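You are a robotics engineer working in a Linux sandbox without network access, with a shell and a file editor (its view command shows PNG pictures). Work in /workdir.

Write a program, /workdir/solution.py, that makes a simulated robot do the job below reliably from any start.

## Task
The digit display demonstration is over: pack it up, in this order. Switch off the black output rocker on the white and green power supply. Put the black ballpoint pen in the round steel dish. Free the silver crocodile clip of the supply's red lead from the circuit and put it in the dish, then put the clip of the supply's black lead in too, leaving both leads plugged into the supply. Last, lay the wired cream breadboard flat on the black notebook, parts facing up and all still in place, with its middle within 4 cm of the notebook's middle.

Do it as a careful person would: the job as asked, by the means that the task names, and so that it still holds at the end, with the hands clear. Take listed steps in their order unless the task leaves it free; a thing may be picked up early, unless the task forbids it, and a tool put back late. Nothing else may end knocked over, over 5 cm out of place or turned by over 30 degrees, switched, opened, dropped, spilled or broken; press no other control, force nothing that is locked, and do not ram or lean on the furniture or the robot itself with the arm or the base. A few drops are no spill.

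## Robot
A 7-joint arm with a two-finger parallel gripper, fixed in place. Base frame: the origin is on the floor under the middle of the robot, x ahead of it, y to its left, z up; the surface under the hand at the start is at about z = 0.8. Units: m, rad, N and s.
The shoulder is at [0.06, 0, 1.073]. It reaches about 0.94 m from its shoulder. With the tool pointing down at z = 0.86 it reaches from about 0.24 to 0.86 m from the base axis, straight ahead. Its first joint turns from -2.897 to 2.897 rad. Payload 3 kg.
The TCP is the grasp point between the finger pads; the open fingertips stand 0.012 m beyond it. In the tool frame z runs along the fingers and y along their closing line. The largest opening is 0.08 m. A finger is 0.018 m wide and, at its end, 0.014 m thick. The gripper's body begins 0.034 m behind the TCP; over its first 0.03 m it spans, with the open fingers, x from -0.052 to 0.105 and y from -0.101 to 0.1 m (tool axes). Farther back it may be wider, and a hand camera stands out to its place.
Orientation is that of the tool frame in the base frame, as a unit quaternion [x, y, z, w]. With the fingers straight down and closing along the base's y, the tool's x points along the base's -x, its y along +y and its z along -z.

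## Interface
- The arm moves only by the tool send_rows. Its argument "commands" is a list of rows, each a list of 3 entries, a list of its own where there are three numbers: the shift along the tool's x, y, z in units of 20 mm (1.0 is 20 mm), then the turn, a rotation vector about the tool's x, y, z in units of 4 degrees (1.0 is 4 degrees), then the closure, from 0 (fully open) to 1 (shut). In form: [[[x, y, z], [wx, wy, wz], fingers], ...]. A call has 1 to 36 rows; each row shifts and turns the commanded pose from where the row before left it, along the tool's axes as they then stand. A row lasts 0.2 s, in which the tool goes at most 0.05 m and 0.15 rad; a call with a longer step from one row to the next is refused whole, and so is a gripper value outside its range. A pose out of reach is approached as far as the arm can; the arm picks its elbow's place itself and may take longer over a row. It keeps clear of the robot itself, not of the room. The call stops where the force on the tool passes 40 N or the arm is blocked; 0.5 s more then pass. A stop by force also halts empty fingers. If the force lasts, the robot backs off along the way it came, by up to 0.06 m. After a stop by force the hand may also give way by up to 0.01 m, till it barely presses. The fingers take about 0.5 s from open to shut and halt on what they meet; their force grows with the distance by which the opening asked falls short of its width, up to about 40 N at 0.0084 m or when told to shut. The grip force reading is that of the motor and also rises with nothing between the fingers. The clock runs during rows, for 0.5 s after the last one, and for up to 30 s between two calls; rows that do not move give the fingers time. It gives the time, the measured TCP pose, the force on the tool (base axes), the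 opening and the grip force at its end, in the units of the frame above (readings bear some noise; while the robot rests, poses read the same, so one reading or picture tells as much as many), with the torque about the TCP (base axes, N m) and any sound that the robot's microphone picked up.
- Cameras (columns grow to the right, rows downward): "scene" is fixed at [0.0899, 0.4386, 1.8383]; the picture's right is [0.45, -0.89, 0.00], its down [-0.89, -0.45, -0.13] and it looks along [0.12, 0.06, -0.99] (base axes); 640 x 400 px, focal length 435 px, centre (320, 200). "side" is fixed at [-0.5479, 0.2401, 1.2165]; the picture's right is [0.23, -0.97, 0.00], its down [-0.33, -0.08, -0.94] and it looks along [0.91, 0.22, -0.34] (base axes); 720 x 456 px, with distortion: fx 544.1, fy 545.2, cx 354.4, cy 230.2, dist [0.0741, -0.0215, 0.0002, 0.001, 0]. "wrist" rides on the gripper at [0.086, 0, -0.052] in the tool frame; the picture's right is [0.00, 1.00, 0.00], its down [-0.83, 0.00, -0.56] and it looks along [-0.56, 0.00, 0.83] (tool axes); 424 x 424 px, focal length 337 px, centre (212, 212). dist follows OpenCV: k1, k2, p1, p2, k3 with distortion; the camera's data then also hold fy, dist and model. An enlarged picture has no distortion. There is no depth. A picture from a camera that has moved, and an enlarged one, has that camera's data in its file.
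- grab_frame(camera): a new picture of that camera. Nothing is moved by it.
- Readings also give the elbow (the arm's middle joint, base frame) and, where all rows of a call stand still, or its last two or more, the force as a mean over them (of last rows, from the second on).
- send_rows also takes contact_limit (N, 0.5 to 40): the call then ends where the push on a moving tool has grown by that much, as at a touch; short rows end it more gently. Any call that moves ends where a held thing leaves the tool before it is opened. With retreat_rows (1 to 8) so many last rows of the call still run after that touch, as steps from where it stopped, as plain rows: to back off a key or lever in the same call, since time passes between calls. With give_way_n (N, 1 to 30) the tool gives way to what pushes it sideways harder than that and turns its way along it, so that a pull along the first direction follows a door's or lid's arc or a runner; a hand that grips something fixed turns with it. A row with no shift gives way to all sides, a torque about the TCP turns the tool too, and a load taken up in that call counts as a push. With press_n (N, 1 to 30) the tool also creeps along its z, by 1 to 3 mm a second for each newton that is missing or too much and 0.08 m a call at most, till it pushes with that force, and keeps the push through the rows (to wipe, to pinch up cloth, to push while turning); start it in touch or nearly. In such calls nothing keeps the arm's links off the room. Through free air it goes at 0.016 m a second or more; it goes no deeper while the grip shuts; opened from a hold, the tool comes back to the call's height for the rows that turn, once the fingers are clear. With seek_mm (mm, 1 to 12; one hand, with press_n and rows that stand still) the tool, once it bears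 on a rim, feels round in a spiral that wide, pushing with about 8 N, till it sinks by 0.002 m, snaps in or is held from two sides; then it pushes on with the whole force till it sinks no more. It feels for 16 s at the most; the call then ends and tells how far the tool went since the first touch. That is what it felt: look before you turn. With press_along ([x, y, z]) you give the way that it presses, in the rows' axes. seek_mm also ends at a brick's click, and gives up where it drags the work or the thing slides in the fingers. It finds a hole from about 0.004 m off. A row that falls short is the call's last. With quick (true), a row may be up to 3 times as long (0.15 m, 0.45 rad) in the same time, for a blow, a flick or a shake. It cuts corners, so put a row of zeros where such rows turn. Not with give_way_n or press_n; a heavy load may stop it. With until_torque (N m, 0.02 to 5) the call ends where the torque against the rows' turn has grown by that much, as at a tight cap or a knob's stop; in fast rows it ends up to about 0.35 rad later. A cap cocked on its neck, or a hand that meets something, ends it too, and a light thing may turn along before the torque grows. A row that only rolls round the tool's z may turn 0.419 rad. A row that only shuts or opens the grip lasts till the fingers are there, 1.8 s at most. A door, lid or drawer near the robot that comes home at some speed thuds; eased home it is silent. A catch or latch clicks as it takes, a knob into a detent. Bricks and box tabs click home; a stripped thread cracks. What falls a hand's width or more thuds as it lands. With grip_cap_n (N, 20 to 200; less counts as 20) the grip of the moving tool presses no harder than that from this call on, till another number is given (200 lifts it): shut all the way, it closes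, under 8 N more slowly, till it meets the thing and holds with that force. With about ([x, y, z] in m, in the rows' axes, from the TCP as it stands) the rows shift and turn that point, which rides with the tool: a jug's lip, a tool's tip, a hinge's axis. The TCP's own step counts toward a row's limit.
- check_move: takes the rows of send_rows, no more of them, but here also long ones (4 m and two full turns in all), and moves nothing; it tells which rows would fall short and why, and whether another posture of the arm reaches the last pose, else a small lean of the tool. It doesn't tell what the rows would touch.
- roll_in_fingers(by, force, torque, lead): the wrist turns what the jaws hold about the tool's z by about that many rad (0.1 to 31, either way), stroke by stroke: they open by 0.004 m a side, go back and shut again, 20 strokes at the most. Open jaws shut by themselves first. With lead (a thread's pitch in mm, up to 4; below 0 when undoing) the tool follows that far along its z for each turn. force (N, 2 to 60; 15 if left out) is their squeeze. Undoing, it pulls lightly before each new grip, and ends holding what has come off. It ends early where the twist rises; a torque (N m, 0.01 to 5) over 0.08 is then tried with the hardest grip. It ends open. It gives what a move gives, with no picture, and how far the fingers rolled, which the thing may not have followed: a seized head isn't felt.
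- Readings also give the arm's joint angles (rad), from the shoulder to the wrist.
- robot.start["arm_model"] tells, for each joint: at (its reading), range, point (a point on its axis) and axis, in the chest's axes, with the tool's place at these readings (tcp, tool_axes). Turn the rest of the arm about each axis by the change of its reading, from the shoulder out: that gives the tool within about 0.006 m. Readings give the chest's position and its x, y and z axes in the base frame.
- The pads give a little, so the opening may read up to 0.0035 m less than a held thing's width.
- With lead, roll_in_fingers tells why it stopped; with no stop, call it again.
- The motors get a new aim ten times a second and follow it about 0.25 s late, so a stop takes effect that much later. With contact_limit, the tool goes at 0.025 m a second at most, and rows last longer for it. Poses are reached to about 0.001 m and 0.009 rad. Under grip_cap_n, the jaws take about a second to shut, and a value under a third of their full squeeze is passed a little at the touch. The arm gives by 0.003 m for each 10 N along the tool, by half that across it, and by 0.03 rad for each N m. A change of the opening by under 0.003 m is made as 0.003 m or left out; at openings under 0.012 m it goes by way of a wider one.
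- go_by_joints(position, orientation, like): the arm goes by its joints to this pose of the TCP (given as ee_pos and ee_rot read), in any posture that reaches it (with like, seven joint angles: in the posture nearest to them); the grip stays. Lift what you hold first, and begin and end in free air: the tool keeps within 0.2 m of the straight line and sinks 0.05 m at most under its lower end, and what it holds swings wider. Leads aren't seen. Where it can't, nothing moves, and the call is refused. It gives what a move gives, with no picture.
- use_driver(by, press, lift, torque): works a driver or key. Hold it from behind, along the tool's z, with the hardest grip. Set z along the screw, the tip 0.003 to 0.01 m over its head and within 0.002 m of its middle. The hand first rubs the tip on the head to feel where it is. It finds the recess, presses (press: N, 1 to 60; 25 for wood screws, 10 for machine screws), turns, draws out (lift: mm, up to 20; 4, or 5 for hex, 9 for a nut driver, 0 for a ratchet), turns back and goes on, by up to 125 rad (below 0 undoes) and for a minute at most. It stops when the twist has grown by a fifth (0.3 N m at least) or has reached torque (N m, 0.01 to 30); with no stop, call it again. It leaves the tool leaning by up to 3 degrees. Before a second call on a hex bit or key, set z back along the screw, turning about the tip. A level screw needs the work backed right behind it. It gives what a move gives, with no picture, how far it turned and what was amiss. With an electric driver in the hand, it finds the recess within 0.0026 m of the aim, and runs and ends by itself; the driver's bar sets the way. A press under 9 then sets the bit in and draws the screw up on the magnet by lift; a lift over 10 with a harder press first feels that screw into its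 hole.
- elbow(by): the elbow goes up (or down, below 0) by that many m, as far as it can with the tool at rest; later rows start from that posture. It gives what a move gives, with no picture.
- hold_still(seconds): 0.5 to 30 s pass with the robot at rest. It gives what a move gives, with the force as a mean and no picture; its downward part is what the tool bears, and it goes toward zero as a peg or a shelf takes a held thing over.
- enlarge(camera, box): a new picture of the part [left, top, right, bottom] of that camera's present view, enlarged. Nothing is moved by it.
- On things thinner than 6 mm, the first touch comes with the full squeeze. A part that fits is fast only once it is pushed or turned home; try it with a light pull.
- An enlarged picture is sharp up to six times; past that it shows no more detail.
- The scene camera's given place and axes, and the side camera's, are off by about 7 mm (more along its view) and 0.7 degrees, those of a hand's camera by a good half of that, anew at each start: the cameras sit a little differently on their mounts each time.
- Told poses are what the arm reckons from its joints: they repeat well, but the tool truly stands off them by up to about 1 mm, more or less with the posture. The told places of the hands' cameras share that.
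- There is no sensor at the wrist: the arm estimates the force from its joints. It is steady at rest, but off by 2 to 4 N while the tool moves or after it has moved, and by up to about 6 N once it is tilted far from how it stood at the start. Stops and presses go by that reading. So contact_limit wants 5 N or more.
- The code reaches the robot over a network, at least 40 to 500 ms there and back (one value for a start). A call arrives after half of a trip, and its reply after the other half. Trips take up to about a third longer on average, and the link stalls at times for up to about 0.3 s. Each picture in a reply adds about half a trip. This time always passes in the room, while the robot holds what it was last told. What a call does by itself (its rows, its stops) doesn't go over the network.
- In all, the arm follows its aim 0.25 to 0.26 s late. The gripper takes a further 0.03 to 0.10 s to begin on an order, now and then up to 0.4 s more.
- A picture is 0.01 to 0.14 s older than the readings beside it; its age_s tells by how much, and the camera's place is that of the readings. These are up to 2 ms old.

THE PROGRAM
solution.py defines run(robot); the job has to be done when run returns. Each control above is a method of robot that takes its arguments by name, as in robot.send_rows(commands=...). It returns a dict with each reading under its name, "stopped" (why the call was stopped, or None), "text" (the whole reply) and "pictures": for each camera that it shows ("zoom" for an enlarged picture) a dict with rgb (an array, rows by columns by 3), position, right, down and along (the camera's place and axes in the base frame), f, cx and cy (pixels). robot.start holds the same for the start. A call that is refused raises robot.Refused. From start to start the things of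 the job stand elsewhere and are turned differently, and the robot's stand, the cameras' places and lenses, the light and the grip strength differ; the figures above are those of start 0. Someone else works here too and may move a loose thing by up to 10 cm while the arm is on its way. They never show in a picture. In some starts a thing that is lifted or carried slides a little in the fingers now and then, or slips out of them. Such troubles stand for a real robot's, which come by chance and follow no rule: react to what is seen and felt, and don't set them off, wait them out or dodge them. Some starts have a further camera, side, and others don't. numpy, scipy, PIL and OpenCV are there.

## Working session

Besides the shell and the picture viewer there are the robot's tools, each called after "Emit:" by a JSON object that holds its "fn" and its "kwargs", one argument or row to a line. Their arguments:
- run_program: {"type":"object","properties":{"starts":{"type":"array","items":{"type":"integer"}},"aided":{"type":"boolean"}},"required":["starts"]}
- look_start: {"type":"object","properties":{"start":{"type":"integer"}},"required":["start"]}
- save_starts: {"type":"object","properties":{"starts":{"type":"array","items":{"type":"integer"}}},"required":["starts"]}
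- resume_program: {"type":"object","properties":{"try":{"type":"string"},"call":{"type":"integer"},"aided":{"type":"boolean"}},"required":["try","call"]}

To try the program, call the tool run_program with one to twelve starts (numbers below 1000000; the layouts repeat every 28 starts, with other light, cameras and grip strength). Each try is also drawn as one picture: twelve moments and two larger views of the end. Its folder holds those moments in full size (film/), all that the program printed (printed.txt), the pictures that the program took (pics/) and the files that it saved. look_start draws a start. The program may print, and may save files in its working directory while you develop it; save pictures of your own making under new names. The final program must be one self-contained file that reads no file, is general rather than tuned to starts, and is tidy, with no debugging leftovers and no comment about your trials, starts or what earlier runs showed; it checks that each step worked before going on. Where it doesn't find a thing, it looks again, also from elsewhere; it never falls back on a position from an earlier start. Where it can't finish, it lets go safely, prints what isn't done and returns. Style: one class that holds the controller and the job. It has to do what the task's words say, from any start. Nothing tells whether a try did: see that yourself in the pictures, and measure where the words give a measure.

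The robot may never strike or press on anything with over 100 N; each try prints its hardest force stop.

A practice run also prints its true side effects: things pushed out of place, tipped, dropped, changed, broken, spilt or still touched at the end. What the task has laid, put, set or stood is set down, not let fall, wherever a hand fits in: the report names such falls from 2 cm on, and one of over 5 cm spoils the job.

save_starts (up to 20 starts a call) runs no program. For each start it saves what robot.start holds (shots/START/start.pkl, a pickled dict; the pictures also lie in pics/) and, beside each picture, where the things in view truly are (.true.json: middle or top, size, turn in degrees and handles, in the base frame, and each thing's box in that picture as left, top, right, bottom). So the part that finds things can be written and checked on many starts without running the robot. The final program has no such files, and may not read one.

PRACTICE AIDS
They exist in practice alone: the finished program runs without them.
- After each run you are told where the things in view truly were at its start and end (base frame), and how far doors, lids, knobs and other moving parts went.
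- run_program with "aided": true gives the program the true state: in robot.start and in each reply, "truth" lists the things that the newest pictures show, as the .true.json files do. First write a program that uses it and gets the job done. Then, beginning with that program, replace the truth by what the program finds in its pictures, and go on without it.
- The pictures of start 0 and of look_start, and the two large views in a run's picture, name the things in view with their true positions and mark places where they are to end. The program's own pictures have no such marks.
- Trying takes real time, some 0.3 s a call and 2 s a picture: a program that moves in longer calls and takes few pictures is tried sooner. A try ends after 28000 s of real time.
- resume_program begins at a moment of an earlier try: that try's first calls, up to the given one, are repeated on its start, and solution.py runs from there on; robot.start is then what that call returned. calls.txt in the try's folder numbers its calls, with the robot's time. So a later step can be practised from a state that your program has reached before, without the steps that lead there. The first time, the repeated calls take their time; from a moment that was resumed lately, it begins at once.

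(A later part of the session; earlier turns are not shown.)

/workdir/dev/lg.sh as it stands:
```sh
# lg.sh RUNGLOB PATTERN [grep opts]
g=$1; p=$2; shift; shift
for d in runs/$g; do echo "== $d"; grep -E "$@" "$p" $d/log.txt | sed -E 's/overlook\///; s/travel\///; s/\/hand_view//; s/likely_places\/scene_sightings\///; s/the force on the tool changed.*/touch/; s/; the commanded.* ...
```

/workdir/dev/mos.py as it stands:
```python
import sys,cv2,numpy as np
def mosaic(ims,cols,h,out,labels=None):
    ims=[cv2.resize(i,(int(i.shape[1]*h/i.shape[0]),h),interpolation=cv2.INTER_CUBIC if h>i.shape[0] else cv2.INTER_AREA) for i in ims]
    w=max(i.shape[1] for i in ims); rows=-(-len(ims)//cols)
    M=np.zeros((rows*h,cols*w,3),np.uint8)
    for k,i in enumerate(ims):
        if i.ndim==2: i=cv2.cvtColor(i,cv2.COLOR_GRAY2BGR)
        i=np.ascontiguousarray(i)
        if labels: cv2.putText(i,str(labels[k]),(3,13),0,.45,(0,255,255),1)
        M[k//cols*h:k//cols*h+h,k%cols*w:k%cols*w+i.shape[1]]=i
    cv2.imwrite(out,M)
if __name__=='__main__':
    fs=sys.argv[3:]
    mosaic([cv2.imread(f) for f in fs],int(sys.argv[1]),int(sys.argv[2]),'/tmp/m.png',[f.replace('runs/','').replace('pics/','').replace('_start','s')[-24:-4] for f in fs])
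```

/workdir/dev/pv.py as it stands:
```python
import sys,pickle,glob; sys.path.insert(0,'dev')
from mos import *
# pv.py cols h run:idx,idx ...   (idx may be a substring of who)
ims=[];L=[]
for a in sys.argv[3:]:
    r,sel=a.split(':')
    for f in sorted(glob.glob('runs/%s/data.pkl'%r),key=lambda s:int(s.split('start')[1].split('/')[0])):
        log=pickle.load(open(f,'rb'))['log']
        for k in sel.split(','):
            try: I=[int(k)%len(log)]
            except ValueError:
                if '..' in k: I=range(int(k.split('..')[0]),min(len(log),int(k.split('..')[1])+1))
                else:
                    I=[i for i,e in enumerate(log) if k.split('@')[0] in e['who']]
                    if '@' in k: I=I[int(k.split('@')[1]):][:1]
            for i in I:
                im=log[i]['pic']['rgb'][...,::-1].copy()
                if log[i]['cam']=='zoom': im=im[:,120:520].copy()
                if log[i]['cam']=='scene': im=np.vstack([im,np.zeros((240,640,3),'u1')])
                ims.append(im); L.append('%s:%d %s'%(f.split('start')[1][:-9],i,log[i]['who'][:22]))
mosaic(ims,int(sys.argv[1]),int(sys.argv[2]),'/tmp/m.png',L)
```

Emit:
{"fn": "run_program", "kwargs": {
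  "starts": [103,108,112],
  "aided": true
}}

```text
start 103: the program ran to its end; ended at 420 s after 237 calls; force stops 1, the hardest at 40 N; side effects: none; picture: runs/013_start103/film.png
truly, at the start (base frame, m): supply output switch middle [0.09, 0.794, 0.87], turned to 10.0 degrees (shut -10.0, open 10.0); ballpoint pen middle [0.384, 0.608, 0.811], turned -77.0 degrees; steel parts dish middle [0.236, 0.395, 0.821], turned -92.0 degrees; red lead alligator clip middle [0.327, 0.588, 0.803], turned -14.0 degrees; black lead alligator clip middle [0.342, 0.511, 0.804], turned 104.0 degrees; wired breadboard middle [0.385, 0.698, 0.804], turned 0.0 degrees; notebook middle [0.634, 0.366, 0.806], turned 8.0 degrees
truly, at the end (base frame, m): supply output switch middle [0.09, 0.794, 0.87], turned to -10.0 degrees (shut -10.0, open 10.0); ballpoint pen middle [0.245, 0.382, 0.833], turned 119.0 degrees; steel parts dish middle [0.236, 0.395, 0.821], turned -92.0 degrees; red lead alligator clip middle [0.273, 0.406, 0.818], turned -136.0 degrees; black lead alligator clip middle [0.206, 0.388, 0.821], turned -137.0 degrees; wired breadboard middle [0.636, 0.366, 0.817], turned -79.0 degrees; notebook middle [0.634, 0.366, 0.806], turned 8.0 degrees; bit eight jumper middle [0.634, 0.368, 0.83], turned -79.0 degrees; bit four jumper middle [0.635, 0.372, 0.829], turned -79.0 degrees; segment e resistor middle [0.65, 0.397, 0.828], turned -78.0 degrees; segment d resistor middle [0.645, 0.393, 0.827], turned -79.0 degrees; bit two jumper middle [0.635, 0.372, 0.826], turned -79.0 degrees; segment c resistor middle [0.65, 0.391, 0.826], turned -79.0 degrees; tall unused rail jumper middle [0.634, 0.342, 0.826], turned -79.0 degrees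; segment e jumper middle [0.675, 0.37, 0.828], turned -79.0 degrees; bit one jumper middle [0.636, 0.363, 0.823], turned -79.0 degrees
truly, parts that move: supply output switch turns from -10 (shut) to 10 (open) degrees: 10 at the start, -10 to 10 on the way, -10 at the end; red lead clip jaw turns from 0 (shut) to 21 (open) degrees: -0 at the start, -2.2 to 12.6 on the way, -2.2 at the end; pen click button slides from 0 (shut) to 6 (open) mm: -0 at the start, -0 to -0 on the way, -0 at the end; supply mains switch turns from -10 (shut) to 10 (open) degrees: 10 at the start, 10 to 10 on the way, 10 at the end; voltage selector turns from 0 (shut) to 160 (open) degrees: 80 at the start, 80 to 80 on the way, 80 at the end; current limit selector turns from 0 (shut) to 120 (open) degrees: 80 at the start, 80 to 80 on the way, 80 at the end; bench lamp head turns from 0 (shut) to 45 (open) degrees: -0 at the start, -0 to -0 on the way, -0 at the end; bench lamp switch turns from -10 (shut) to 10 (open) degrees: 10 at the start, 10 to 10 on the way, 10 at the end
Trying again: the pen slipped out
Trying again: the way down to the black clip is blocked
All packed up.

start 108: the program ran to its end; ended at 325 s after 197 calls; force stops 0; side effects: none; picture: runs/013_start108/film.png
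truly, at the start (base frame, m): supply output switch middle [0.14, 0.794, 0.87], turned to 10.0 degrees (shut -10.0, open 10.0); ballpoint pen middle [0.434, 0.608, 0.811], turned -77.0 degrees; steel parts dish middle [0.159, 0.375, 0.821], turned -26.0 degrees; red lead alligator clip middle [0.377, 0.588, 0.803], turned -14.0 degrees; black lead alligator clip middle [0.176, 0.525, 0.804], turned 2.0 degrees; wired breadboard middle [0.435, 0.698, 0.804], turned 0.0 degrees; notebook middle [0.674, 0.386, 0.806], turned -95.0 degrees
truly, at the end (base frame, m): supply output switch middle [0.14, 0.794, 0.87], turned to -10.0 degrees (shut -10.0, open 10.0); ballpoint pen middle [0.164, 0.369, 0.829], turned -78.0 degrees; steel parts dish middle [0.159, 0.375, 0.821], turned -26.0 degrees; red lead alligator clip middle [0.195, 0.379, 0.818], turned -154.0 degrees; black lead alligator clip middle [0.133, 0.36, 0.82], turned -153.0 degrees; wired breadboard middle [0.674, 0.385, 0.817], turned -4.0 degrees; notebook middle [0.674, 0.386, 0.806], turned -95.0 degrees; bit eight jumper middle [0.672, 0.384, 0.83], turned -4.0 degrees; bit four jumper middle [0.668, 0.386, 0.829], turned -4.0 degrees; segment e resistor middle [0.648, 0.406, 0.828], turned -4.0 degrees; segment d resistor middle [0.65, 0.401, 0.827], turned -4.0 degrees; bit two jumper middle [0.668, 0.385, 0.826], turned -4.0 degrees; segment c resistor middle [0.653, 0.405, 0.826], turned -4.0 degrees; tall unused rail jumper middle [0.696, 0.376, 0.826], turned -4.0 degrees; segment e jumper middle [0.68, 0.424, 0.828], turned -4.0 degrees; bit one jumper middle [0.677, 0.383, 0.823], turned -4.0 degrees
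truly, parts that move: supply output switch turns from -10 (shut) to 10 (open) degrees: 10 at the start, -10 to 10 on the way, -10 at the end; red lead clip jaw turns from 0 (shut) to 21 (open) degrees: 0 at the start, -2.2 to 9.5 on the way, -2.2 at the end; pen click button slides from 0 (shut) to 6 (open) mm: -0 at the start, -0 to -0 on the way, -0 at the end; black lead clip jaw turns from 0 (shut) to 21 (open) degrees: -2.2 at the start, -2.2 to 13.7 on the way, -2.2 at the end; supply mains switch turns from -10 (shut) to 10 (open) degrees: 10 at the start, 10 to 10 on the way, 10 at the end; current limit selector turns from 0 (shut) to 120 (open) degrees: 80 at the start, 80 to 80 on the way, 80 at the end; voltage selector turns from 0 (shut) to 160 (open) degrees: 80 at the start, 80 to 80 on the way, 80 at the end; bench lamp head turns from 0 (shut) to 45 (open) degrees: -0 at the start, -0 to -0 on the way, -0 at the end
All packed up.

start 112: the program ran to its end; ended at 312 s after 186 calls; force stops 1, the hardest at 40 N; side effects: none; picture: runs/013_start112/film.png
truly, at the start (base frame, m): supply output switch middle [0.342, 0.781, 0.87], turned to 10.0 degrees (shut -10.0, open 10.0); ballpoint pen middle [0.418, 0.441, 0.811], turned -122.0 degrees; steel parts dish middle [0.021, 0.486, 0.821], turned 160.0 degrees; red lead alligator clip middle [0.364, 0.467, 0.803], turned -59.0 degrees; black lead alligator clip middle [0.252, 0.715, 0.803], turned -10.0 degrees; wired breadboard middle [0.483, 0.504, 0.804], turned -45.0 degrees; notebook middle [0.364, 0.218, 0.806], turned -123.0 degrees; pen click button middle [0.381, 0.383, 0.804], slid to -0.0 (shut 0.0, open 0.006); calculator clear key middle [0.518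, 0.248, 0.816], slid to -0.0 (shut 0.0, open 0.002); calculator one key middle [0.534, 0.264, 0.816], slid to -0.0 (shut 0.0, open 0.002); calculator zero key middle [0.534, 0.232, 0.816], slid to -0.0 (shut 0.0, open 0.002); calculator four key middle [0.549, 0.28, 0.816], slid to -0.0 (shut 0.0, open 0.002); calculator two key middle [0.55, 0.248, 0.816], slid to -0.0 (shut 0.0, open 0.002); calculator equals key middle [0.55, 0.216, 0.816], slid to -0.0 (shut 0.0, open 0.002); large unused loop jumper middle [0.469, 0.451, 0.813], turned -45.0 degrees; calculator five key middle [0.566, 0.264, 0.816], slid to -0.0 (shut 0.0, open 0.002)
truly, at the end (base frame, m): supply output switch middle [0.342, 0.78, 0.87], turned to -10.0 degrees (shut -10.0, open 10.0); ballpoint pen middle [0.02, 0.481, 0.829], turned -128.0 degrees; steel parts dish middle [0.021, 0.486, 0.821], turned 160.0 degrees; red lead alligator clip middle [0.047, 0.463, 0.818], turned 153.0 degrees; black lead alligator clip middle [0.002, 0.506, 0.821], turned 146.0 degrees; wired breadboard middle [0.362, 0.214, 0.817], turned -37.0 degrees; notebook middle [0.364, 0.218, 0.806], turned -123.0 degrees; bit eight jumper middle [0.36, 0.214, 0.83], turned -37.0 degrees; bit four jumper middle [0.358, 0.218, 0.829], turned -37.0 degrees; segment e resistor middle [0.352, 0.246, 0.828], turned -37.0 degrees; segment d resistor middle [0.351, 0.241, 0.827], turned -37.0 degrees; bit two jumper middle [0.357, 0.218, 0.826], turned -37.0 degrees; segment c resistor middle [0.356, 0.242, 0.826], turned -37.0 degrees; tall unused rail jumper middle [0.377, 0.195, 0.826], turned -37.0 degrees; segment e jumper middle [0.389, 0.244, 0.828], turned -37.0 degrees; bit one jumper middle [0.364, 0.211, 0.823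], turned -37.0 degrees
truly, parts that move: supply output switch turns from -10 (shut) to 10 (open) degrees: 10 at the start, -10 to 10 on the way, -10 at the end; pen click button slides from 0 (shut) to 6 (open) mm: -0 at the start, -0 to -0 on the way, -0 at the end; calculator clear key slides from 0 (shut) to 2 (open) mm: -0 at the start, -0 to -0 on the way, -0 at the end; calculator one key slides from 0 (shut) to 2 (open) mm: -0 at the start, -0 to -0 on the way, -0 at the end; calculator zero key slides from 0 (shut) to 2 (open) mm: -0 at the start, -0 to -0 on the way, -0 at the end; calculator four key slides from 0 (shut) to 2 (open) mm: -0 at the start, -0 to -0 on the way, -0 at the end; calculator two key slides from 0 (shut) to 2 (open) mm: -0 at the start, -0 to -0 on the way, -0 at the end; calculator equals key slides from 0 (shut) to 2 (open) mm: -0 at the start, -0 to -0 on the way, -0 at the end
All packed up.
```

```bash
cd /workdir && sh dev/lg.sh '013*' '40 N|Trying' -B5 -A2; grep -h -o 'passed its limit.*' runs/013_start112/calls.txt | head -2; sh dev/lg.sh '013*' 'examined'; python3 dev/pv.py 4 450 '013*:lay_aside/take_clip/examine@0,stow_clip/take_clip/find/likely_places/scene_sightings/scene_view@0,-2,-1'
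```

```text
== runs/013_start103
27 switch_off/move [0.0381 0.7773 0.9661] h-90 F [ 0. -0.4 -2.2] w 0.0 
28 switch_off PIC wrist 9
## digits 0.6221239
29 switch_off/move [0.0905 0.7847 0.9185] h-90 F [-1.3 -0.5 -1.2] w 0.0 
30 switch_off/move [0.0939 0.7842 0.8944] h-90 F [-1.6 -0.3 -0.4] w 0.0 
31 switch_off/move [0.0937 0.7837 0.8846] h-90 F [-1. -1. 0.9] w 0.0 stopped in row 13: the force on the tool passed its limit at 40 N (the readings a
32 switch_off/shift [0.0922 0.7847 0.919 ] h-90 F [-1.5 -0.5 -0.6] w 0.0 
33 switch_off/move [0.036 0.7773 0.9654] h-90 F [-2.1 -0.2 -0.3] w 0.0 
--
51 stow_pen/grasp/move [0.3821 0.606 0.8345] h102 F [-0.8 0.4 -0.8] w 0.032 
52 stow_pen/grasp/move [0.3837 0.6059 0.8161] h102 F [-0.4 -0.2 -0.1] w 0.032 
53 stow_pen/grasp/fingers [0.3836 0.6059 0.8159] h102 F [-0.6 -0.4 -0.2] w 0.0115 
 TRUE ballpoint pen [0.384, 0.608, 0.811] -> [0.38, 0.615, 0.812] -91.0 29
54 stow_pen/shift [0.3829 0.606 0.8702] h102 F [-0.8 -0.5 -1.4] w 0.0 stopped in row 5: the held thing left the tool
## Trying again: the pen slipped out
55 let_go/release/fingers [0.3829 0.606 0.8701] h102 F [-0.9 -0.5 -1.2] w 0.02 
56 let_go/release/shift [0.3829 0.6058 0.882 ] h102 F [-0.4 -0.4 -1.6] w 0.02 
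--
## grip black clip [0.216 0.387 0.8276 5.4852 0.0817] 0 0.021 0 0 3
189 keep_dish_filled/stow_clip/take_clip/fingers [0.2068 0.3849 0.8828] h62 F [ 0.3 0. -0.7] w 0.026 
190 keep_dish_filled/stow_clip/take_clip/grasp/move [0.2308 0.372 0.8829] h134 F [-0.2 1. 0.5] w 0.026 
191 keep_dish_filled/stow_clip/take_clip/grasp/move [0.2306 0.3722 0.8568] h134 F [-0.3 1.8 1. ] w 0.026 
192 keep_dish_filled/stow_clip/take_clip/grasp/move [0.2318 0.3728 0.8522] h134 F [-0.4 1.2 1.7] w 0.0262 stopped in row 3: touch
## Trying again: the way down to the black clip is blocked
193 let_go/release/fingers [0.231 0.3717 0.8518] h134 F [-0.2 -0.2 -0.1] w 0.0462 
194 let_go/release/shift [0.232 0.3717 0.8823] h134 F [ 0.6 -0.7 -0.1] w 0.0462 
== runs/013_start108
== runs/013_start112
 refine [0.3267 0.8606 0.866 5.4978] 0.86
23 switch_off/fingers [0.2949 0.8092 0.9653] h-135 F [-1.5 -1.5 -1.2] w 0.0 
## digits 0.7124795
24 switch_off/move [0.3379 0.7738 0.9188] h-135 F [ 0.4 -0.2 -1.9] w 0.0 
25 switch_off/move [0.3391 0.7735 0.8943] h-135 F [-0.5 0. -0.2] w 0.0 
26 switch_off/move [0.3382 0.7726 0.8858] h-135 F [-1.3 0.2] w 0.0 stopped in row 11: the force on the tool passed its limit at 40 N (the readings are
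27 switch_off/shift [0.338 0.7735 0.9187] h-135 F [-1.8 -0.8 -2.6] w 0.0 
28 switch_off/move [0.2953 0.8096 0.9657] h-135 F [ 0. -0.8 -1.3] w 0.0 
== runs/013_start103
 examined pen [0.3833 0.6059 0.8105 1.7865 0.118 ] 0.81 err [-1.9 1.2 -0.3]
 examined pen [ 0.3822 0.6019 0.812 4.6845 -0.1012] 0.81 err [12.9 2.6 1.3]
 examined black clip [0.3398 0.5075 0.8037 3.3908 0.0723] 0.91 err [ 2.9 2.8 -0.5]
 examined red clip [ 0.3286 0.5885 0.805 1.3163 -0.0031] 0.99 err [ 0.9 -1.4 2. ]
 examined black clip [-0.1452 0.3974 0.8041 4.4077 -0.0199] 0.95 err [ 1.9 2.5 -0.8]
 examined black clip [0.216 0.387 0.8276 5.4852 0.0817] 0.80 err [8.2 6.5 6. ]
== runs/013_start108
 examined pen [0.4333 0.6084 0.8112 1.8019 0.1264] 0.80 err [0.6 0.6 0.2]
 examined black clip [0.1768 0.5296 0.8058 1.6221 0.0251] 0.91 err [ 4.6 -1.1 1.7]
 examined red clip [ 0.3771 0.5919 0.8057 1.2598 -0.0021] 0.99 err [ 4.3 -0.8 1.7]
 examined black clip [-0.0892 0.4086 0.8047 4.6537 0.1047] 0.97 err [-0.7 1.8 0.8]
== runs/013_start112
 examined pen [0.4186 0.4419 0.8111 1.0053 0.1271] 0.80 err [ 1.1 -0.1 -0. ]
 examined black clip [0.2534 0.7174 0.806 1.4032 0.0356] 0.90 err [ 2.7 -1. 2.9]
 examined red clip [0.368 0.468 0.8057 0.5362 0.0031] 0.98 err [ 4. -1.2 1.7]
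 examined black clip [-0.1084 0.6602 0.8054 3.5929 0.0524] 0.95 err [2.5 1.9 1.3]
```

View /tmp/m.png

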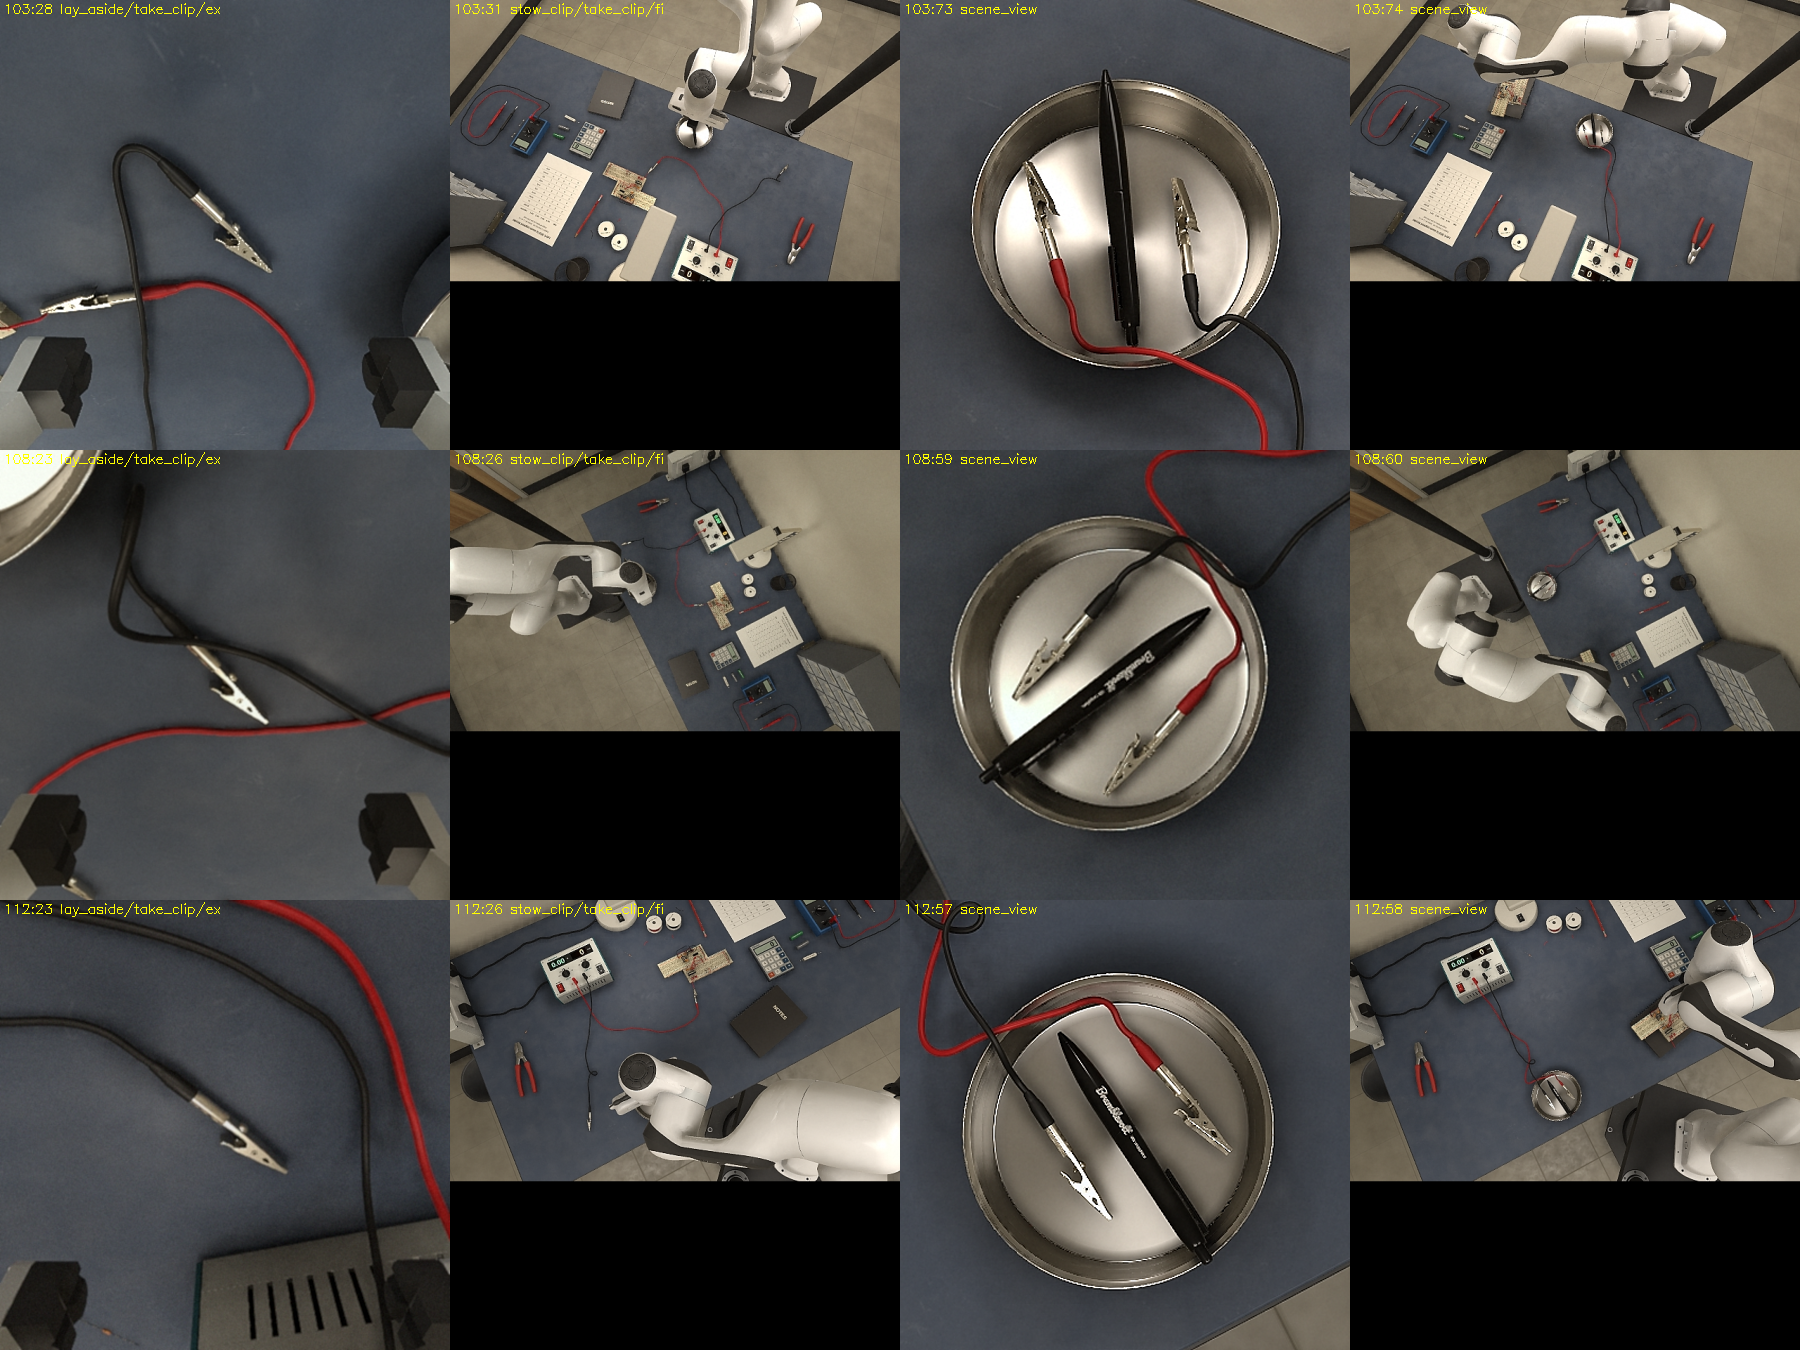

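Emit:
{"fn": "run_program", "kwargs": {
  "starts": [113,115,117,118,119,120],
  "aided": true
}}

```text
start 113: the program ran to its end; ended at 375 s after 190 calls; force stops 0; side effects: none; picture: runs/014_start113/film.png
truly, at the start (base frame, m): supply output switch middle [0.59, 0.534, 0.87], turned to 10.0 degrees (shut -10.0, open 10.0); ballpoint pen middle [0.666, 0.194, 0.811], turned -122.0 degrees; steel parts dish middle [0.41, 0.17, 0.821], turned 157.0 degrees; red lead alligator clip middle [0.611, 0.22, 0.803], turned -59.0 degrees; black lead alligator clip middle [0.381, 0.449, 0.804], turned -24.0 degrees; wired breadboard middle [0.73, 0.257, 0.804], turned -45.0 degrees; notebook middle [0.62, -0.102, 0.806], turned 64.0 degrees; bench lamp head middle [0.681, 0.47, 1.201], turned to -0.0 degrees (shut 0.0, open 45.0); red lead clip jaw middle [0.633, 0.226, 0.804], turned to -0.0 degrees (shut 0.0, open 21.0); red supply lead middle [0.475, 0.388, 0.814]; ten-way switch block middle [0.691, 0.257, 0.81], turned -45.0 degrees; black supply lead middle [0.455, 0.438, 0.817]; bit eight jumper middle [0.728, 0.257, 0.817], turned -45.0 degrees; bit four jumper middle [0.726, 0.261, 0.816], turned -45.0 degrees; bit one jumper middle [0.731, 0.254, 0.81], turned -45.0 degrees; seven-segment display middle [0.73, 0.297, 0.81], turned -45.0 degrees
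truly, at the end (base frame, m): supply output switch middle [0.589, 0.533, 0.87], turned to -10.0 degrees (shut -10.0, open 10.0); ballpoint pen middle [0.407, 0.167, 0.829], turned -107.0 degrees; steel parts dish middle [0.41, 0.17, 0.821], turned 157.0 degrees; red lead alligator clip middle [0.441, 0.156, 0.818], turned 179.0 degrees; black lead alligator clip middle [0.382, 0.187, 0.822], turned 168.0 degrees; wired breadboard middle [0.623, -0.099, 0.817], turned -29.0 degrees; notebook middle [0.62, -0.102, 0.806], turned 64.0 degrees; bit eight jumper middle [0.621, -0.099, 0.83], turned -29.0 degrees; bit four jumper middle [0.618, -0.096, 0.829], turned -29.0 degrees; segment e resistor middle [0.609, -0.069, 0.828], turned -29.0 degrees; segment d resistor middle [0.609, -0.074, 0.827], turned -29.0 degrees; bit two jumper middle [0.618, -0.096, 0.826], turned -29.0 degrees; segment c resistor middle [0.613, -0.072, 0.826], turned -29.0 degrees; segment e jumper middle [0.645, -0.066, 0.828], turned -29.0 degrees; tall unused rail jumper middle [0.64, -0.116, 0.826], turned -29.0 degrees; bit one jumper middle [0.625, -0.102, 0.823], turned -29.0 degrees
truly, parts that move: supply output switch turns from -10 (shut) to 10 (open) degrees: 10 at the start, -10 to 10 on the way, -10 at the end; bench lamp head turns from 0 (shut) to 45 (open) degrees: -0 at the start, -0 to -0 on the way, -0 at the end; red lead clip jaw turns from 0 (shut) to 21 (open) degrees: -0 at the start, -2.2 to 12.2 on the way, -2.2 at the end; pen click button slides from 0 (shut) to 6 (open) mm: -0 at the start, -0 to -0 on the way, -0 at the end; black lead clip jaw turns from 0 (shut) to 21 (open) degrees: -2.2 at the start, -2.2 to 9.5 on the way, -2.2 at the end; supply mains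 switch turns from -10 (shut) to 10 (open) degrees: 10 at the start, 10 to 10 on the way, 10 at the end; voltage selector turns from 0 (shut) to 160 (open) degrees: 80 at the start, 80 to 80 on the way, 80 at the end; current limit selector turns from 0 (shut) to 120 (open) degrees: 80 at the start, 80 to 80 on the way, 80 at the end
All packed up.

start 115: the program ran to its end; ended at 371 s after 192 calls; force stops 0; side effects: none; picture: runs/014_start115/film.png
truly, at the start (base frame, m): supply output switch middle [0.09, 0.794, 0.87], turned to 10.0 degrees (shut -10.0, open 10.0); ballpoint pen middle [0.384, 0.608, 0.811], turned -77.0 degrees; steel parts dish middle [-0.007, 0.367, 0.821], turned -83.0 degrees; red lead alligator clip middle [0.327, 0.588, 0.803], turned -14.0 degrees; black lead alligator clip middle [0.201, 0.59, 0.803], turned 33.0 degrees; wired breadboard middle [0.385, 0.698, 0.804], turned 0.0 degrees; notebook middle [0.651, 0.382, 0.806], turned -175.0 degrees; bench lamp head middle [0.2, 0.814, 1.201], turned to -0.0 degrees (shut 0.0, open 45.0); red supply lead middle [0.112, 0.611, 0.814]; black lead clip jaw middle [0.194, 0.611, 0.804], turned to -2.2 degrees (shut 0.0, open 21.0); black supply lead middle [0.128, 0.633, 0.814]; red lead clip jaw middle [0.338, 0.607, 0.804], turned to 0.1 degrees (shut 0.0, open 21.0); ten-way switch block middle [0.357, 0.67, 0.81], turned 0.0 degrees; black supply lead plug middle [0.037, 0.784, 0.874], turned 0.0 degrees; bit eight jumper middle [0.383, 0.696, 0.817], turned 0.0 degrees; bit four jumper middle [0.379, 0.698, 0.816], turned 0.0 degrees
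truly, at the end (base frame, m): supply output switch middle [0.09, 0.794, 0.87], turned to -10.0 degrees (shut -10.0, open 10.0); ballpoint pen middle [-0.008, 0.363, 0.829], turned -94.0 degrees; steel parts dish middle [-0.007, 0.367, 0.821], turned -83.0 degrees; red lead alligator clip middle [0.028, 0.359, 0.818], turned -171.0 degrees; black lead alligator clip middle [-0.037, 0.371, 0.819], turned -179.0 degrees; wired breadboard middle [0.651, 0.382, 0.817], turned -80.0 degrees; notebook middle [0.651, 0.382, 0.806], turned -175.0 degrees; bit eight jumper middle [0.649, 0.384, 0.83], turned -80.0 degrees; bit four jumper middle [0.65, 0.388, 0.829], turned -80.0 degrees; segment e resistor middle [0.665, 0.412, 0.828], turned -80.0 degrees; segment d resistor middle [0.661, 0.409, 0.827], turned -80.0 degrees; bit two jumper middle [0.65, 0.388, 0.826], turned -80.0 degrees; segment c resistor middle [0.665, 0.407, 0.826], turned -80.0 degrees; segment e jumper middle [0.69, 0.385, 0.828], turned -80.0 degrees; tall unused rail jumper middle [0.648, 0.358, 0.826], turned -80.0 degrees; bit one jumper middle [0.65, 0.379, 0.823], turned -80.0 degrees
truly, parts that move: supply output switch turns from -10 (shut) to 10 (open) degrees: 10 at the start, -10 to 10 on the way, -10 at the end; bench lamp head turns from 0 (shut) to 45 (open) degrees: -0 at the start, -0 to -0 on the way, -0 at the end; black lead clip jaw turns from 0 (shut) to 21 (open) degrees: -2.2 at the start, -2.2 to 16.3 on the way, -2.2 at the end; red lead clip jaw turns from 0 (shut) to 21 (open) degrees: 0.1 at the start, -2.2 to 13.3 on the way, -2.2 at the end; pen click button slides from 0 (shut) to 6 (open) mm: -0 at the start, -0 to -0 on the way, -0 at the end; supply mains switch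 turns from -10 (shut) to 10 (open) degrees: 10 at the start, 10 to 10 on the way, 10 at the end; voltage selector turns from 0 (shut) to 160 (open) degrees: 80 at the start, 80 to 80 on the way, 80 at the end; current limit selector turns from 0 (shut) to 120 (open) degrees: 80 at the start, 80 to 80 on the way, 80 at the end
All packed up.

start 117: the program ran to its end; ended at 333 s after 190 calls; force stops 0; side effects: none; picture: runs/014_start117/film.png
truly, at the start (base frame, m): supply output switch middle [0.04, 0.844, 0.87], turned to 10.0 degrees (shut -10.0, open 10.0); ballpoint pen middle [0.334, 0.658, 0.811], turned -77.0 degrees; steel parts dish middle [0.141, 0.401, 0.821], turned 5.0 degrees; red lead alligator clip middle [0.277, 0.638, 0.803], turned -14.0 degrees; black lead alligator clip middle [0.092, 0.655, 0.806], turned 128.0 degrees; wired breadboard middle [0.335, 0.748, 0.804], turned 0.0 degrees; notebook middle [0.365, 0.386, 0.806], turned -70.0 degrees; pen click button middle [0.349, 0.591, 0.804], slid to -0.0 (shut 0.0, open 0.006); calculator clear key middle [0.54, 0.591, 0.816], slid to -0.0 (shut 0.0, open 0.002); red lead clip jaw middle [0.288, 0.657, 0.804], turned to 0.1 degrees (shut 0.0, open 21.0); calculator zero key middle [0.563, 0.591, 0.816], slid to -0.0 (shut 0.0, open 0.002); calculator one key middle [0.54, 0.614, 0.816], slid to -0.0 (shut 0.0, open 0.002); supply wire middle [0.292, 0.682, 0.807], turned 0.0 degrees; calculator equals key middle [0.586, 0.591, 0.816], slid to -0.0 (shut 0.0, open 0.002); calculator two key middle [0.563, 0.614, 0.816], slid to -0.0 (shut 0.0, open 0.002); large unused loop jumper middle [0.363, 0.701, 0.813], turned 0.0 degrees
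truly, at the end (base frame, m): supply output switch middle [0.04, 0.844, 0.87], turned to -10.0 degrees (shut -10.0, open 10.0); ballpoint pen middle [0.144, 0.398, 0.829], turned -69.0 degrees; steel parts dish middle [0.141, 0.401, 0.821], turned 5.0 degrees; red lead alligator clip middle [0.175, 0.409, 0.822], turned -147.0 degrees; black lead alligator clip middle [0.109, 0.393, 0.823], turned -142.0 degrees; wired breadboard middle [0.365, 0.385, 0.817], turned 10.0 degrees; notebook middle [0.365, 0.386, 0.806], turned -70.0 degrees; bit eight jumper middle [0.363, 0.383, 0.83], turned 10.0 degrees; bit four jumper middle [0.359, 0.384, 0.829], turned 10.0 degrees; segment e resistor middle [0.334, 0.399, 0.828], turned 10.0 degrees; segment d resistor middle [0.338, 0.395, 0.827], turned 10.0 degrees; bit two jumper middle [0.359, 0.384, 0.826], turned 10.0 degrees; segment c resistor middle [0.34, 0.399, 0.826], turned 10.0 degrees; tall unused rail jumper middle [0.389, 0.383, 0.826], turned 10.0 degrees; segment e jumper middle [0.361, 0.424, 0.828], turned 10.0 degrees; bit one jumper middle [0.368, 0.384, 0.823], turned 10.0 degrees
truly, parts that move: supply output switch turns from -10 (shut) to 10 (open) degrees: 10 at the start, -10 to 10 on the way, -10 at the end; pen click button slides from 0 (shut) to 6 (open) mm: -0 at the start, -0 to -0 on the way, -0 at the end; calculator clear key slides from 0 (shut) to 2 (open) mm: -0 at the start, -0 to -0 on the way, -0 at the end; red lead clip jaw turns from 0 (shut) to 21 (open) degrees: 0.1 at the start, -2.2 to 16 on the way, -2.2 at the end; calculator zero key slides from 0 (shut) to 2 (open) mm: -0 at the start, -0 to -0 on the way, -0 at the end; calculator one key slides from 0 (shut) to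 2 (open) mm: -0 at the start, -0 to -0 on the way, -0 at the end; calculator equals key slides from 0 (shut) to 2 (open) mm: -0 at the start, -0 to -0 on the way, -0 at the end; calculator two key slides from 0 (shut) to 2 (open) mm: -0 at the start, -0 to -0 on the way, -0 at the end
All packed up.

start 118: the program ran to its end; ended at 354 s after 208 calls; force stops 0; side effects: none; picture: runs/014_start118/film.png
truly, at the start (base frame, m): supply output switch middle [0.14, 0.844, 0.87], turned to 10.0 degrees (shut -10.0, open 10.0); ballpoint pen middle [0.434, 0.658, 0.811], turned -77.0 degrees; steel parts dish middle [0.044, 0.446, 0.821], turned -41.0 degrees; red lead alligator clip middle [0.377, 0.638, 0.803], turned -14.0 degrees; black lead alligator clip middle [0.263, 0.67, 0.803], turned 11.0 degrees; wired breadboard middle [0.435, 0.748, 0.804], turned 0.0 degrees; notebook middle [0.476, 0.434, 0.806], turned -72.0 degrees
truly, at the end (base frame, m): supply output switch middle [0.14, 0.844, 0.87], turned to -10.0 degrees (shut -10.0, open 10.0); ballpoint pen middle [0.044, 0.439, 0.829], turned -94.0 degrees; steel parts dish middle [0.044, 0.446, 0.821], turned -41.0 degrees; red lead alligator clip middle [0.077, 0.439, 0.818], turned -173.0 degrees; black lead alligator clip middle [0.016, 0.443, 0.818], turned 177.0 degrees; wired breadboard middle [0.476, 0.431, 0.817], turned 14.0 degrees; notebook middle [0.476, 0.434, 0.806], turned -72.0 degrees; bit eight jumper middle [0.475, 0.429, 0.83], turned 14.0 degrees; bit four jumper middle [0.471, 0.43, 0.829], turned 14.0 degrees; segment e resistor middle [0.445, 0.443, 0.828], turned 14.0 degrees; segment d resistor middle [0.449, 0.439, 0.827], turned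 14.0 degrees; bit two jumper middle [0.471, 0.429, 0.826], turned 14.0 degrees; segment c resistor middle [0.45, 0.443, 0.826], turned 14.0 degrees; tall unused rail jumper middle [0.501, 0.43, 0.826], turned 14.0 degrees; segment e jumper middle [0.47, 0.47, 0.828], turned 14.0 degrees; bit one jumper middle [0.48, 0.43, 0.823], turned 14.0 degrees
truly, parts that move: supply output switch turns from -10 (shut) to 10 (open) degrees: 10 at the start, -10 to 10 on the way, -10 at the end; red lead clip jaw turns from 0 (shut) to 21 (open) degrees: 0 at the start, -2.2 to 11.4 on the way, -2.2 at the end; pen click button slides from 0 (shut) to 6 (open) mm: -0 at the start, -0 to -0 on the way, -0 at the end; supply mains switch turns from -10 (shut) to 10 (open) degrees: 10 at the start, 10 to 10 on the way, 10 at the end; voltage selector turns from 0 (shut) to 160 (open) degrees: 80 at the start, 80 to 80 on the way, 80 at the end; current limit selector turns from 0 (shut) to 120 (open) degrees: 80 at the start, 80 to 80 on the way, 80 at the end; black lead clip jaw turns from 0 (shut) to 21 (open) degrees: -2.2 at the start, -2.2 to 12.2 on the way, -2.2 at the end; bench lamp head turns from 0 (shut) to 45 (open) degrees: -0 at the start, -0 to -0 on the way, -0 at the end
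All packed up.

start 119: the program ran to its end; ended at 501 s after 270 calls; force stops 0; side effects: none; picture: runs/014_start119/film.png
truly, at the start (base frame, m): supply output switch middle [0.14, 0.794, 0.87], turned to 10.0 degrees (shut -10.0, open 10.0); ballpoint pen middle [0.434, 0.608, 0.811], turned -77.0 degrees; steel parts dish middle [0.289, 0.399, 0.821], turned -152.0 degrees; red lead alligator clip middle [0.377, 0.588, 0.803], turned -14.0 degrees; black lead alligator clip middle [0.125, 0.677, 0.804], turned -63.0 degrees; wired breadboard middle [0.435, 0.698, 0.804], turned 0.0 degrees; notebook middle [0.712, 0.345, 0.806], turned 37.0 degrees; pliers middle [-0.212, 0.63, 0.808], turned 80.0 degrees; red supply lead middle [0.162, 0.611, 0.814]; black supply lead middle [0.099, 0.687, 0.815]; supply mains switch middle [0.002, 0.794, 0.87], turned to 10.0 degrees (shut -10.0, open 10.0); red supply lead plug middle [0.053, 0.784, 0.874], turned 0.0 degrees
truly, at the end (base frame, m): supply output switch middle [0.14, 0.794, 0.87], turned to -10.0 degrees (shut -10.0, open 10.0); ballpoint pen middle [0.291, 0.394, 0.829], turned -60.0 degrees; steel parts dish middle [0.289, 0.399, 0.821], turned -152.0 degrees; red lead alligator clip middle [0.317, 0.42, 0.821], turned -142.0 degrees; black lead alligator clip middle [-0.121, 0.369, 0.806], turned 161.0 degrees; wired breadboard middle [0.412, 0.69, 0.804], turned -12.0 degrees; notebook middle [0.712, 0.345, 0.806], turned 37.0 degrees; black lead clip jaw middle [-0.132, 0.35, 0.803], turned to -2.2 degrees (shut 0.0, open 21.0); black supply lead middle [-0.007, 0.58, 0.822]; pliers middle [-0.212, 0.63, 0.808], turned 80.0 degrees; red supply lead middle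 [0.123, 0.593, 0.822]; supply mains switch middle [0.002, 0.794, 0.87], turned to 10.0 degrees (shut -10.0, open 10.0); pen click button middle [0.323, 0.335, 0.845], slid to -0.0 (shut 0.0, open 0.006)
truly, parts that move: supply output switch turns from -10 (shut) to 10 (open) degrees: 10 at the start, -10 to 10 on the way, -10 at the end; supply mains switch turns from -10 (shut) to 10 (open) degrees: 10 at the start, 10 to 10 on the way, 10 at the end; red lead clip jaw turns from 0 (shut) to 21 (open) degrees: 0.1 at the start, -2.2 to 18.4 on the way, -2.2 at the end; calculator one key slides from 0 (shut) to 2 (open) mm: -0 at the start, -0 to -0 on the way, -0 at the end; calculator clear key slides from 0 (shut) to 2 (open) mm: -0 at the start, -0 to -0 on the way, -0 at the end; calculator four key slides from 0 (shut) to 2 (open) mm: -0 at the start, -0 to -0 on the way, -0 at the end; calculator seven key slides from 0 (shut) to 2 (open) mm: -0 at the start, -0 to -0 on the way, -0 at the end; pen click button slides from 0 (shut) to 6 (open) mm: -0 at the start, -0 to -0 on the way, -0 at the end
Trying again: the red clip slipped out
Trying again: the way down to the black clip is blocked
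Trying again: the way down to the black clip is blocked
Trying again: the way down to the black clip is blocked
Trying again: the way down to the black clip is blocked
Trying again: the way down to the black clip is blocked
Trying again: the way down to the black clip is blocked
Trying again: the way down to the black clip is blocked
Trying again: the way down to the black clip is blocked
Not done: put the black lead's clip in the dish; see that all three stay in the dish; lay the breadboard on the notebook

start 120: the program ran to its end; ended at 356 s after 204 calls; force stops 0; side effects: none; picture: runs/014_start120/film.png
truly, at the start (base frame, m): supply output switch middle [0.19, 0.794, 0.87], turned to 10.0 degrees (shut -10.0, open 10.0); ballpoint pen middle [0.484, 0.608, 0.811], turned -77.0 degrees; steel parts dish middle [0.203, 0.423, 0.821], turned 0.0 degrees; red lead alligator clip middle [0.427, 0.588, 0.803], turned -14.0 degrees; black lead alligator clip middle [0.151, 0.678, 0.804], turned -1.0 degrees; wired breadboard middle [0.485, 0.698, 0.804], turned 0.0 degrees; notebook middle [0.552, 0.357, 0.806], turned -12.0 degrees; red supply lead middle [0.212, 0.611, 0.814]; red lead clip jaw middle [0.438, 0.607, 0.804], turned to -0.0 degrees (shut 0.0, open 21.0); black supply lead middle [0.142, 0.63, 0.815]; supply wire middle [0.442, 0.632, 0.807], turned 0.0 degrees; bench lamp head middle [0.3, 0.814, 1.201], turned to -0.0 degrees (shut 0.0, open 45.0); ten-way switch block middle [0.457, 0.67, 0.81], turned 0.0 degrees
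truly, at the end (base frame, m): supply output switch middle [0.19, 0.794, 0.87], turned to -10.0 degrees (shut -10.0, open 10.0); ballpoint pen middle [0.204, 0.416, 0.829], turned -77.0 degrees; steel parts dish middle [0.203, 0.423, 0.821], turned 0.0 degrees; red lead alligator clip middle [0.24, 0.426, 0.818], turned -158.0 degrees; black lead alligator clip middle [0.173, 0.409, 0.82], turned -74.0 degrees; wired breadboard middle [0.557, 0.357, 0.817], turned 74.0 degrees; notebook middle [0.552, 0.357, 0.806], turned -12.0 degrees; bit eight jumper middle [0.558, 0.354, 0.83], turned 74.0 degrees; bit four jumper middle [0.555, 0.351, 0.829], turned 74.0 degrees; segment e resistor middle [0.531, 0.335, 0.828], turned 74.0 degrees; segment d resistor middle [0.536, 0.337, 0.827], turned 74.0 degrees; bit two jumper middle [0.555, 0.351, 0.826], turned 74.0 degrees; segment c resistor middle [0.533, 0.34, 0.826], turned 74.0 degrees; tall unused rail jumper middle [0.57, 0.377, 0.826], turned 74.0 degrees; segment e jumper middle [0.52, 0.371, 0.828], turned 74.0 degrees; bit one jumper middle [0.559, 0.359, 0.823], turned 74.0 degrees
truly, parts that move: supply output switch turns from -10 (shut) to 10 (open) degrees: 10 at the start, -10 to 10 on the way, -10 at the end; red lead clip jaw turns from 0 (shut) to 21 (open) degrees: -0 at the start, -2.2 to 10.8 on the way, -2.2 at the end; bench lamp head turns from 0 (shut) to 45 (open) degrees: -0 at the start, -0 to -0 on the way, -0 at the end; pen click button slides from 0 (shut) to 6 (open) mm: -0 at the start, -0 to -0 on the way, -0 at the end; black lead clip jaw turns from 0 (shut) to 21 (open) degrees: -2.2 at the start, -2.2 to -2.2 on the way, -2.2 at the end; supply mains switch turns from -10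 (shut) to 10 (open) degrees: 10 at the start, 10 to 10 on the way, 10 at the end; voltage selector turns from 0 (shut) to 160 (open) degrees: 80 at the start, 80 to 80 on the way, 80 at the end; current limit selector turns from 0 (shut) to 120 (open) degrees: 80 at the start, 80 to 80 on the way, 80 at the end
All packed up.
```

```bash
cd /workdir && sh dev/lg.sh '014_start119' 'TRUE wired' -B7 -A5; sh dev/lg.sh '014_start119' 'way down' -m1 -B8;  sh dev/lg.sh '014_start120' 'TRUE black' | tail -4; sh dev/lg.sh '014*' 'examined red'; python3 dev/pv.py 6 300 '014*:-2' '014*:stow_clip/take_clip/examine@2'
```

```text
== runs/014_start119
 TRUE black clip [0.073, 0.659, 0.806] -> [0.073, 0.658, 0.859] -45.0 1
89 lay_aside/take_clip/shift [0.0535 0.6397 0.8694] h-138 F [ 1.5 -0.5 -0.4] w 0.0056 
 TRUE red clip [0.37, 0.591, 0.804] -> [0.36, 0.602, 0.804] -54.0 0
 TRUE black clip [0.073, 0.658, 0.859] -> [0.073, 0.584, 0.86] -45.0 1
90 lay_aside/take_clip/shift [0.0536 0.5664 0.8697] h-138 F [0.7 2.8 0.7] w 0.0056 stopped in row 4: touch
 TRUE red clip [0.36, 0.602, 0.804] -> [0.318, 0.615, 0.804] -73.0 0
 TRUE black clip [0.073, 0.584, 0.86] -> [-0.044, 0.531, 0.856] 160.0 8
 TRUE wired breadboard [0.435, 0.698, 0.804] -> [0.412, 0.689, 0.804] -12.0 0
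91 lay_aside/move [-0.0344 0.5536 0.8692] h66 F [0.2 0. 0.4] w 0.0056 
 TRUE black clip [-0.044, 0.531, 0.856] -> [-0.126, 0.349, 0.856] 159.0 8
92 lay_aside/move [-0.1163 0.3718 0.8702] h66 F [0.5 0.6 0.2] w 0.0056 
 TRUE black clip [-0.126, 0.349, 0.856] -> [-0.119, 0.363, 0.816] 159.0 8
93 lay_aside/shift [-0.1096 0.386 0.83 ] h66 F [0. 0. 0.5] w 0.0056 
== runs/014_start119
 search black clip [0.83, 0.8, 0.79, 0.79] [-0.1123 0.3756 0.8325 4.3459]
 search black clip [0.79, 0.76, 0.71, 0.71] [-0.1087 0.3758 0.8445 4.3459]
 examined black clip [-0.1225 0.3648 0.806 4.3532 -0.1037] 0.89 err [4.4 0.1 0.4]
## grip black clip [-0.1225 0.3648 0.806 4.3532 -0.1037] -1 0.013 -4 0 3
157 stow_clip/take_clip/fingers [-0.1197 0.3695 0.8903] h-135 F [ 1.1 0.6 -0.5] w 0.0259 
158 stow_clip/take_clip/grasp/move [-0.1197 0.3695 0.8903] h-135 F [ 1.1 0.6 -0.5] w 0.0259 
159 stow_clip/take_clip/grasp/move [-0.1197 0.3695 0.8903] h-135 F [ 1. 0.7 -0.5] w 0.0259 
160 stow_clip/take_clip/grasp/move [-0.1197 0.3695 0.8903] h-135 F [ 1. 0.6 -0.5] w 0.0259 
## Trying again: the way down to the black clip is blocked
 TRUE black clip [-0.044, 0.394, 0.861] -> [0.141, 0.545, 0.861] -58.0 91
 TRUE black clip [0.141, 0.545, 0.861] -> [0.179, 0.38, 0.861] -74.0 90
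 TRUE black clip [0.179, 0.38, 0.86] -> [0.172, 0.409, 0.85] -71.0 90
 TRUE black clip [0.172, 0.409, 0.85] -> [0.171, 0.409, 0.819] -72.0 90
== runs/014_start113
 examined red clip [ 0.6119 0.224 0.8059 0.5278 -0.001 ] 0.98 err [2.8 3. 1.9]
== runs/014_start115
 examined red clip [ 0.3271 0.5914 0.8059 1.3383 -0.0094] 0.96 err [4. 1.9 1.9]
== runs/014_start117
 examined red clip [0.2778 0.6402 0.8052 1.3216] 0.99 err [ 2.3 -0.2 1.2]
== runs/014_start118
 examined red clip [ 0.3762 0.6417 0.8046 1.2954 -0.0063] 0.99 err [3.3 1.7 0.6]
== runs/014_start119
 examined red clip [0.318 0.6155 0.8053 0.3026 0.1037] 0.99 err [0.3 0.4 1.3]
 examined red clip [ 0.3032 0.6145 0.8057 0.5917 -0.0188] 0.99 err [1. 1.2 1.7]
== runs/014_start120
 examined red clip [0.4275 0.5895 0.8044 1.3258 0.0199] 0.99 err [ 1.6 -0.1 1.3]
```

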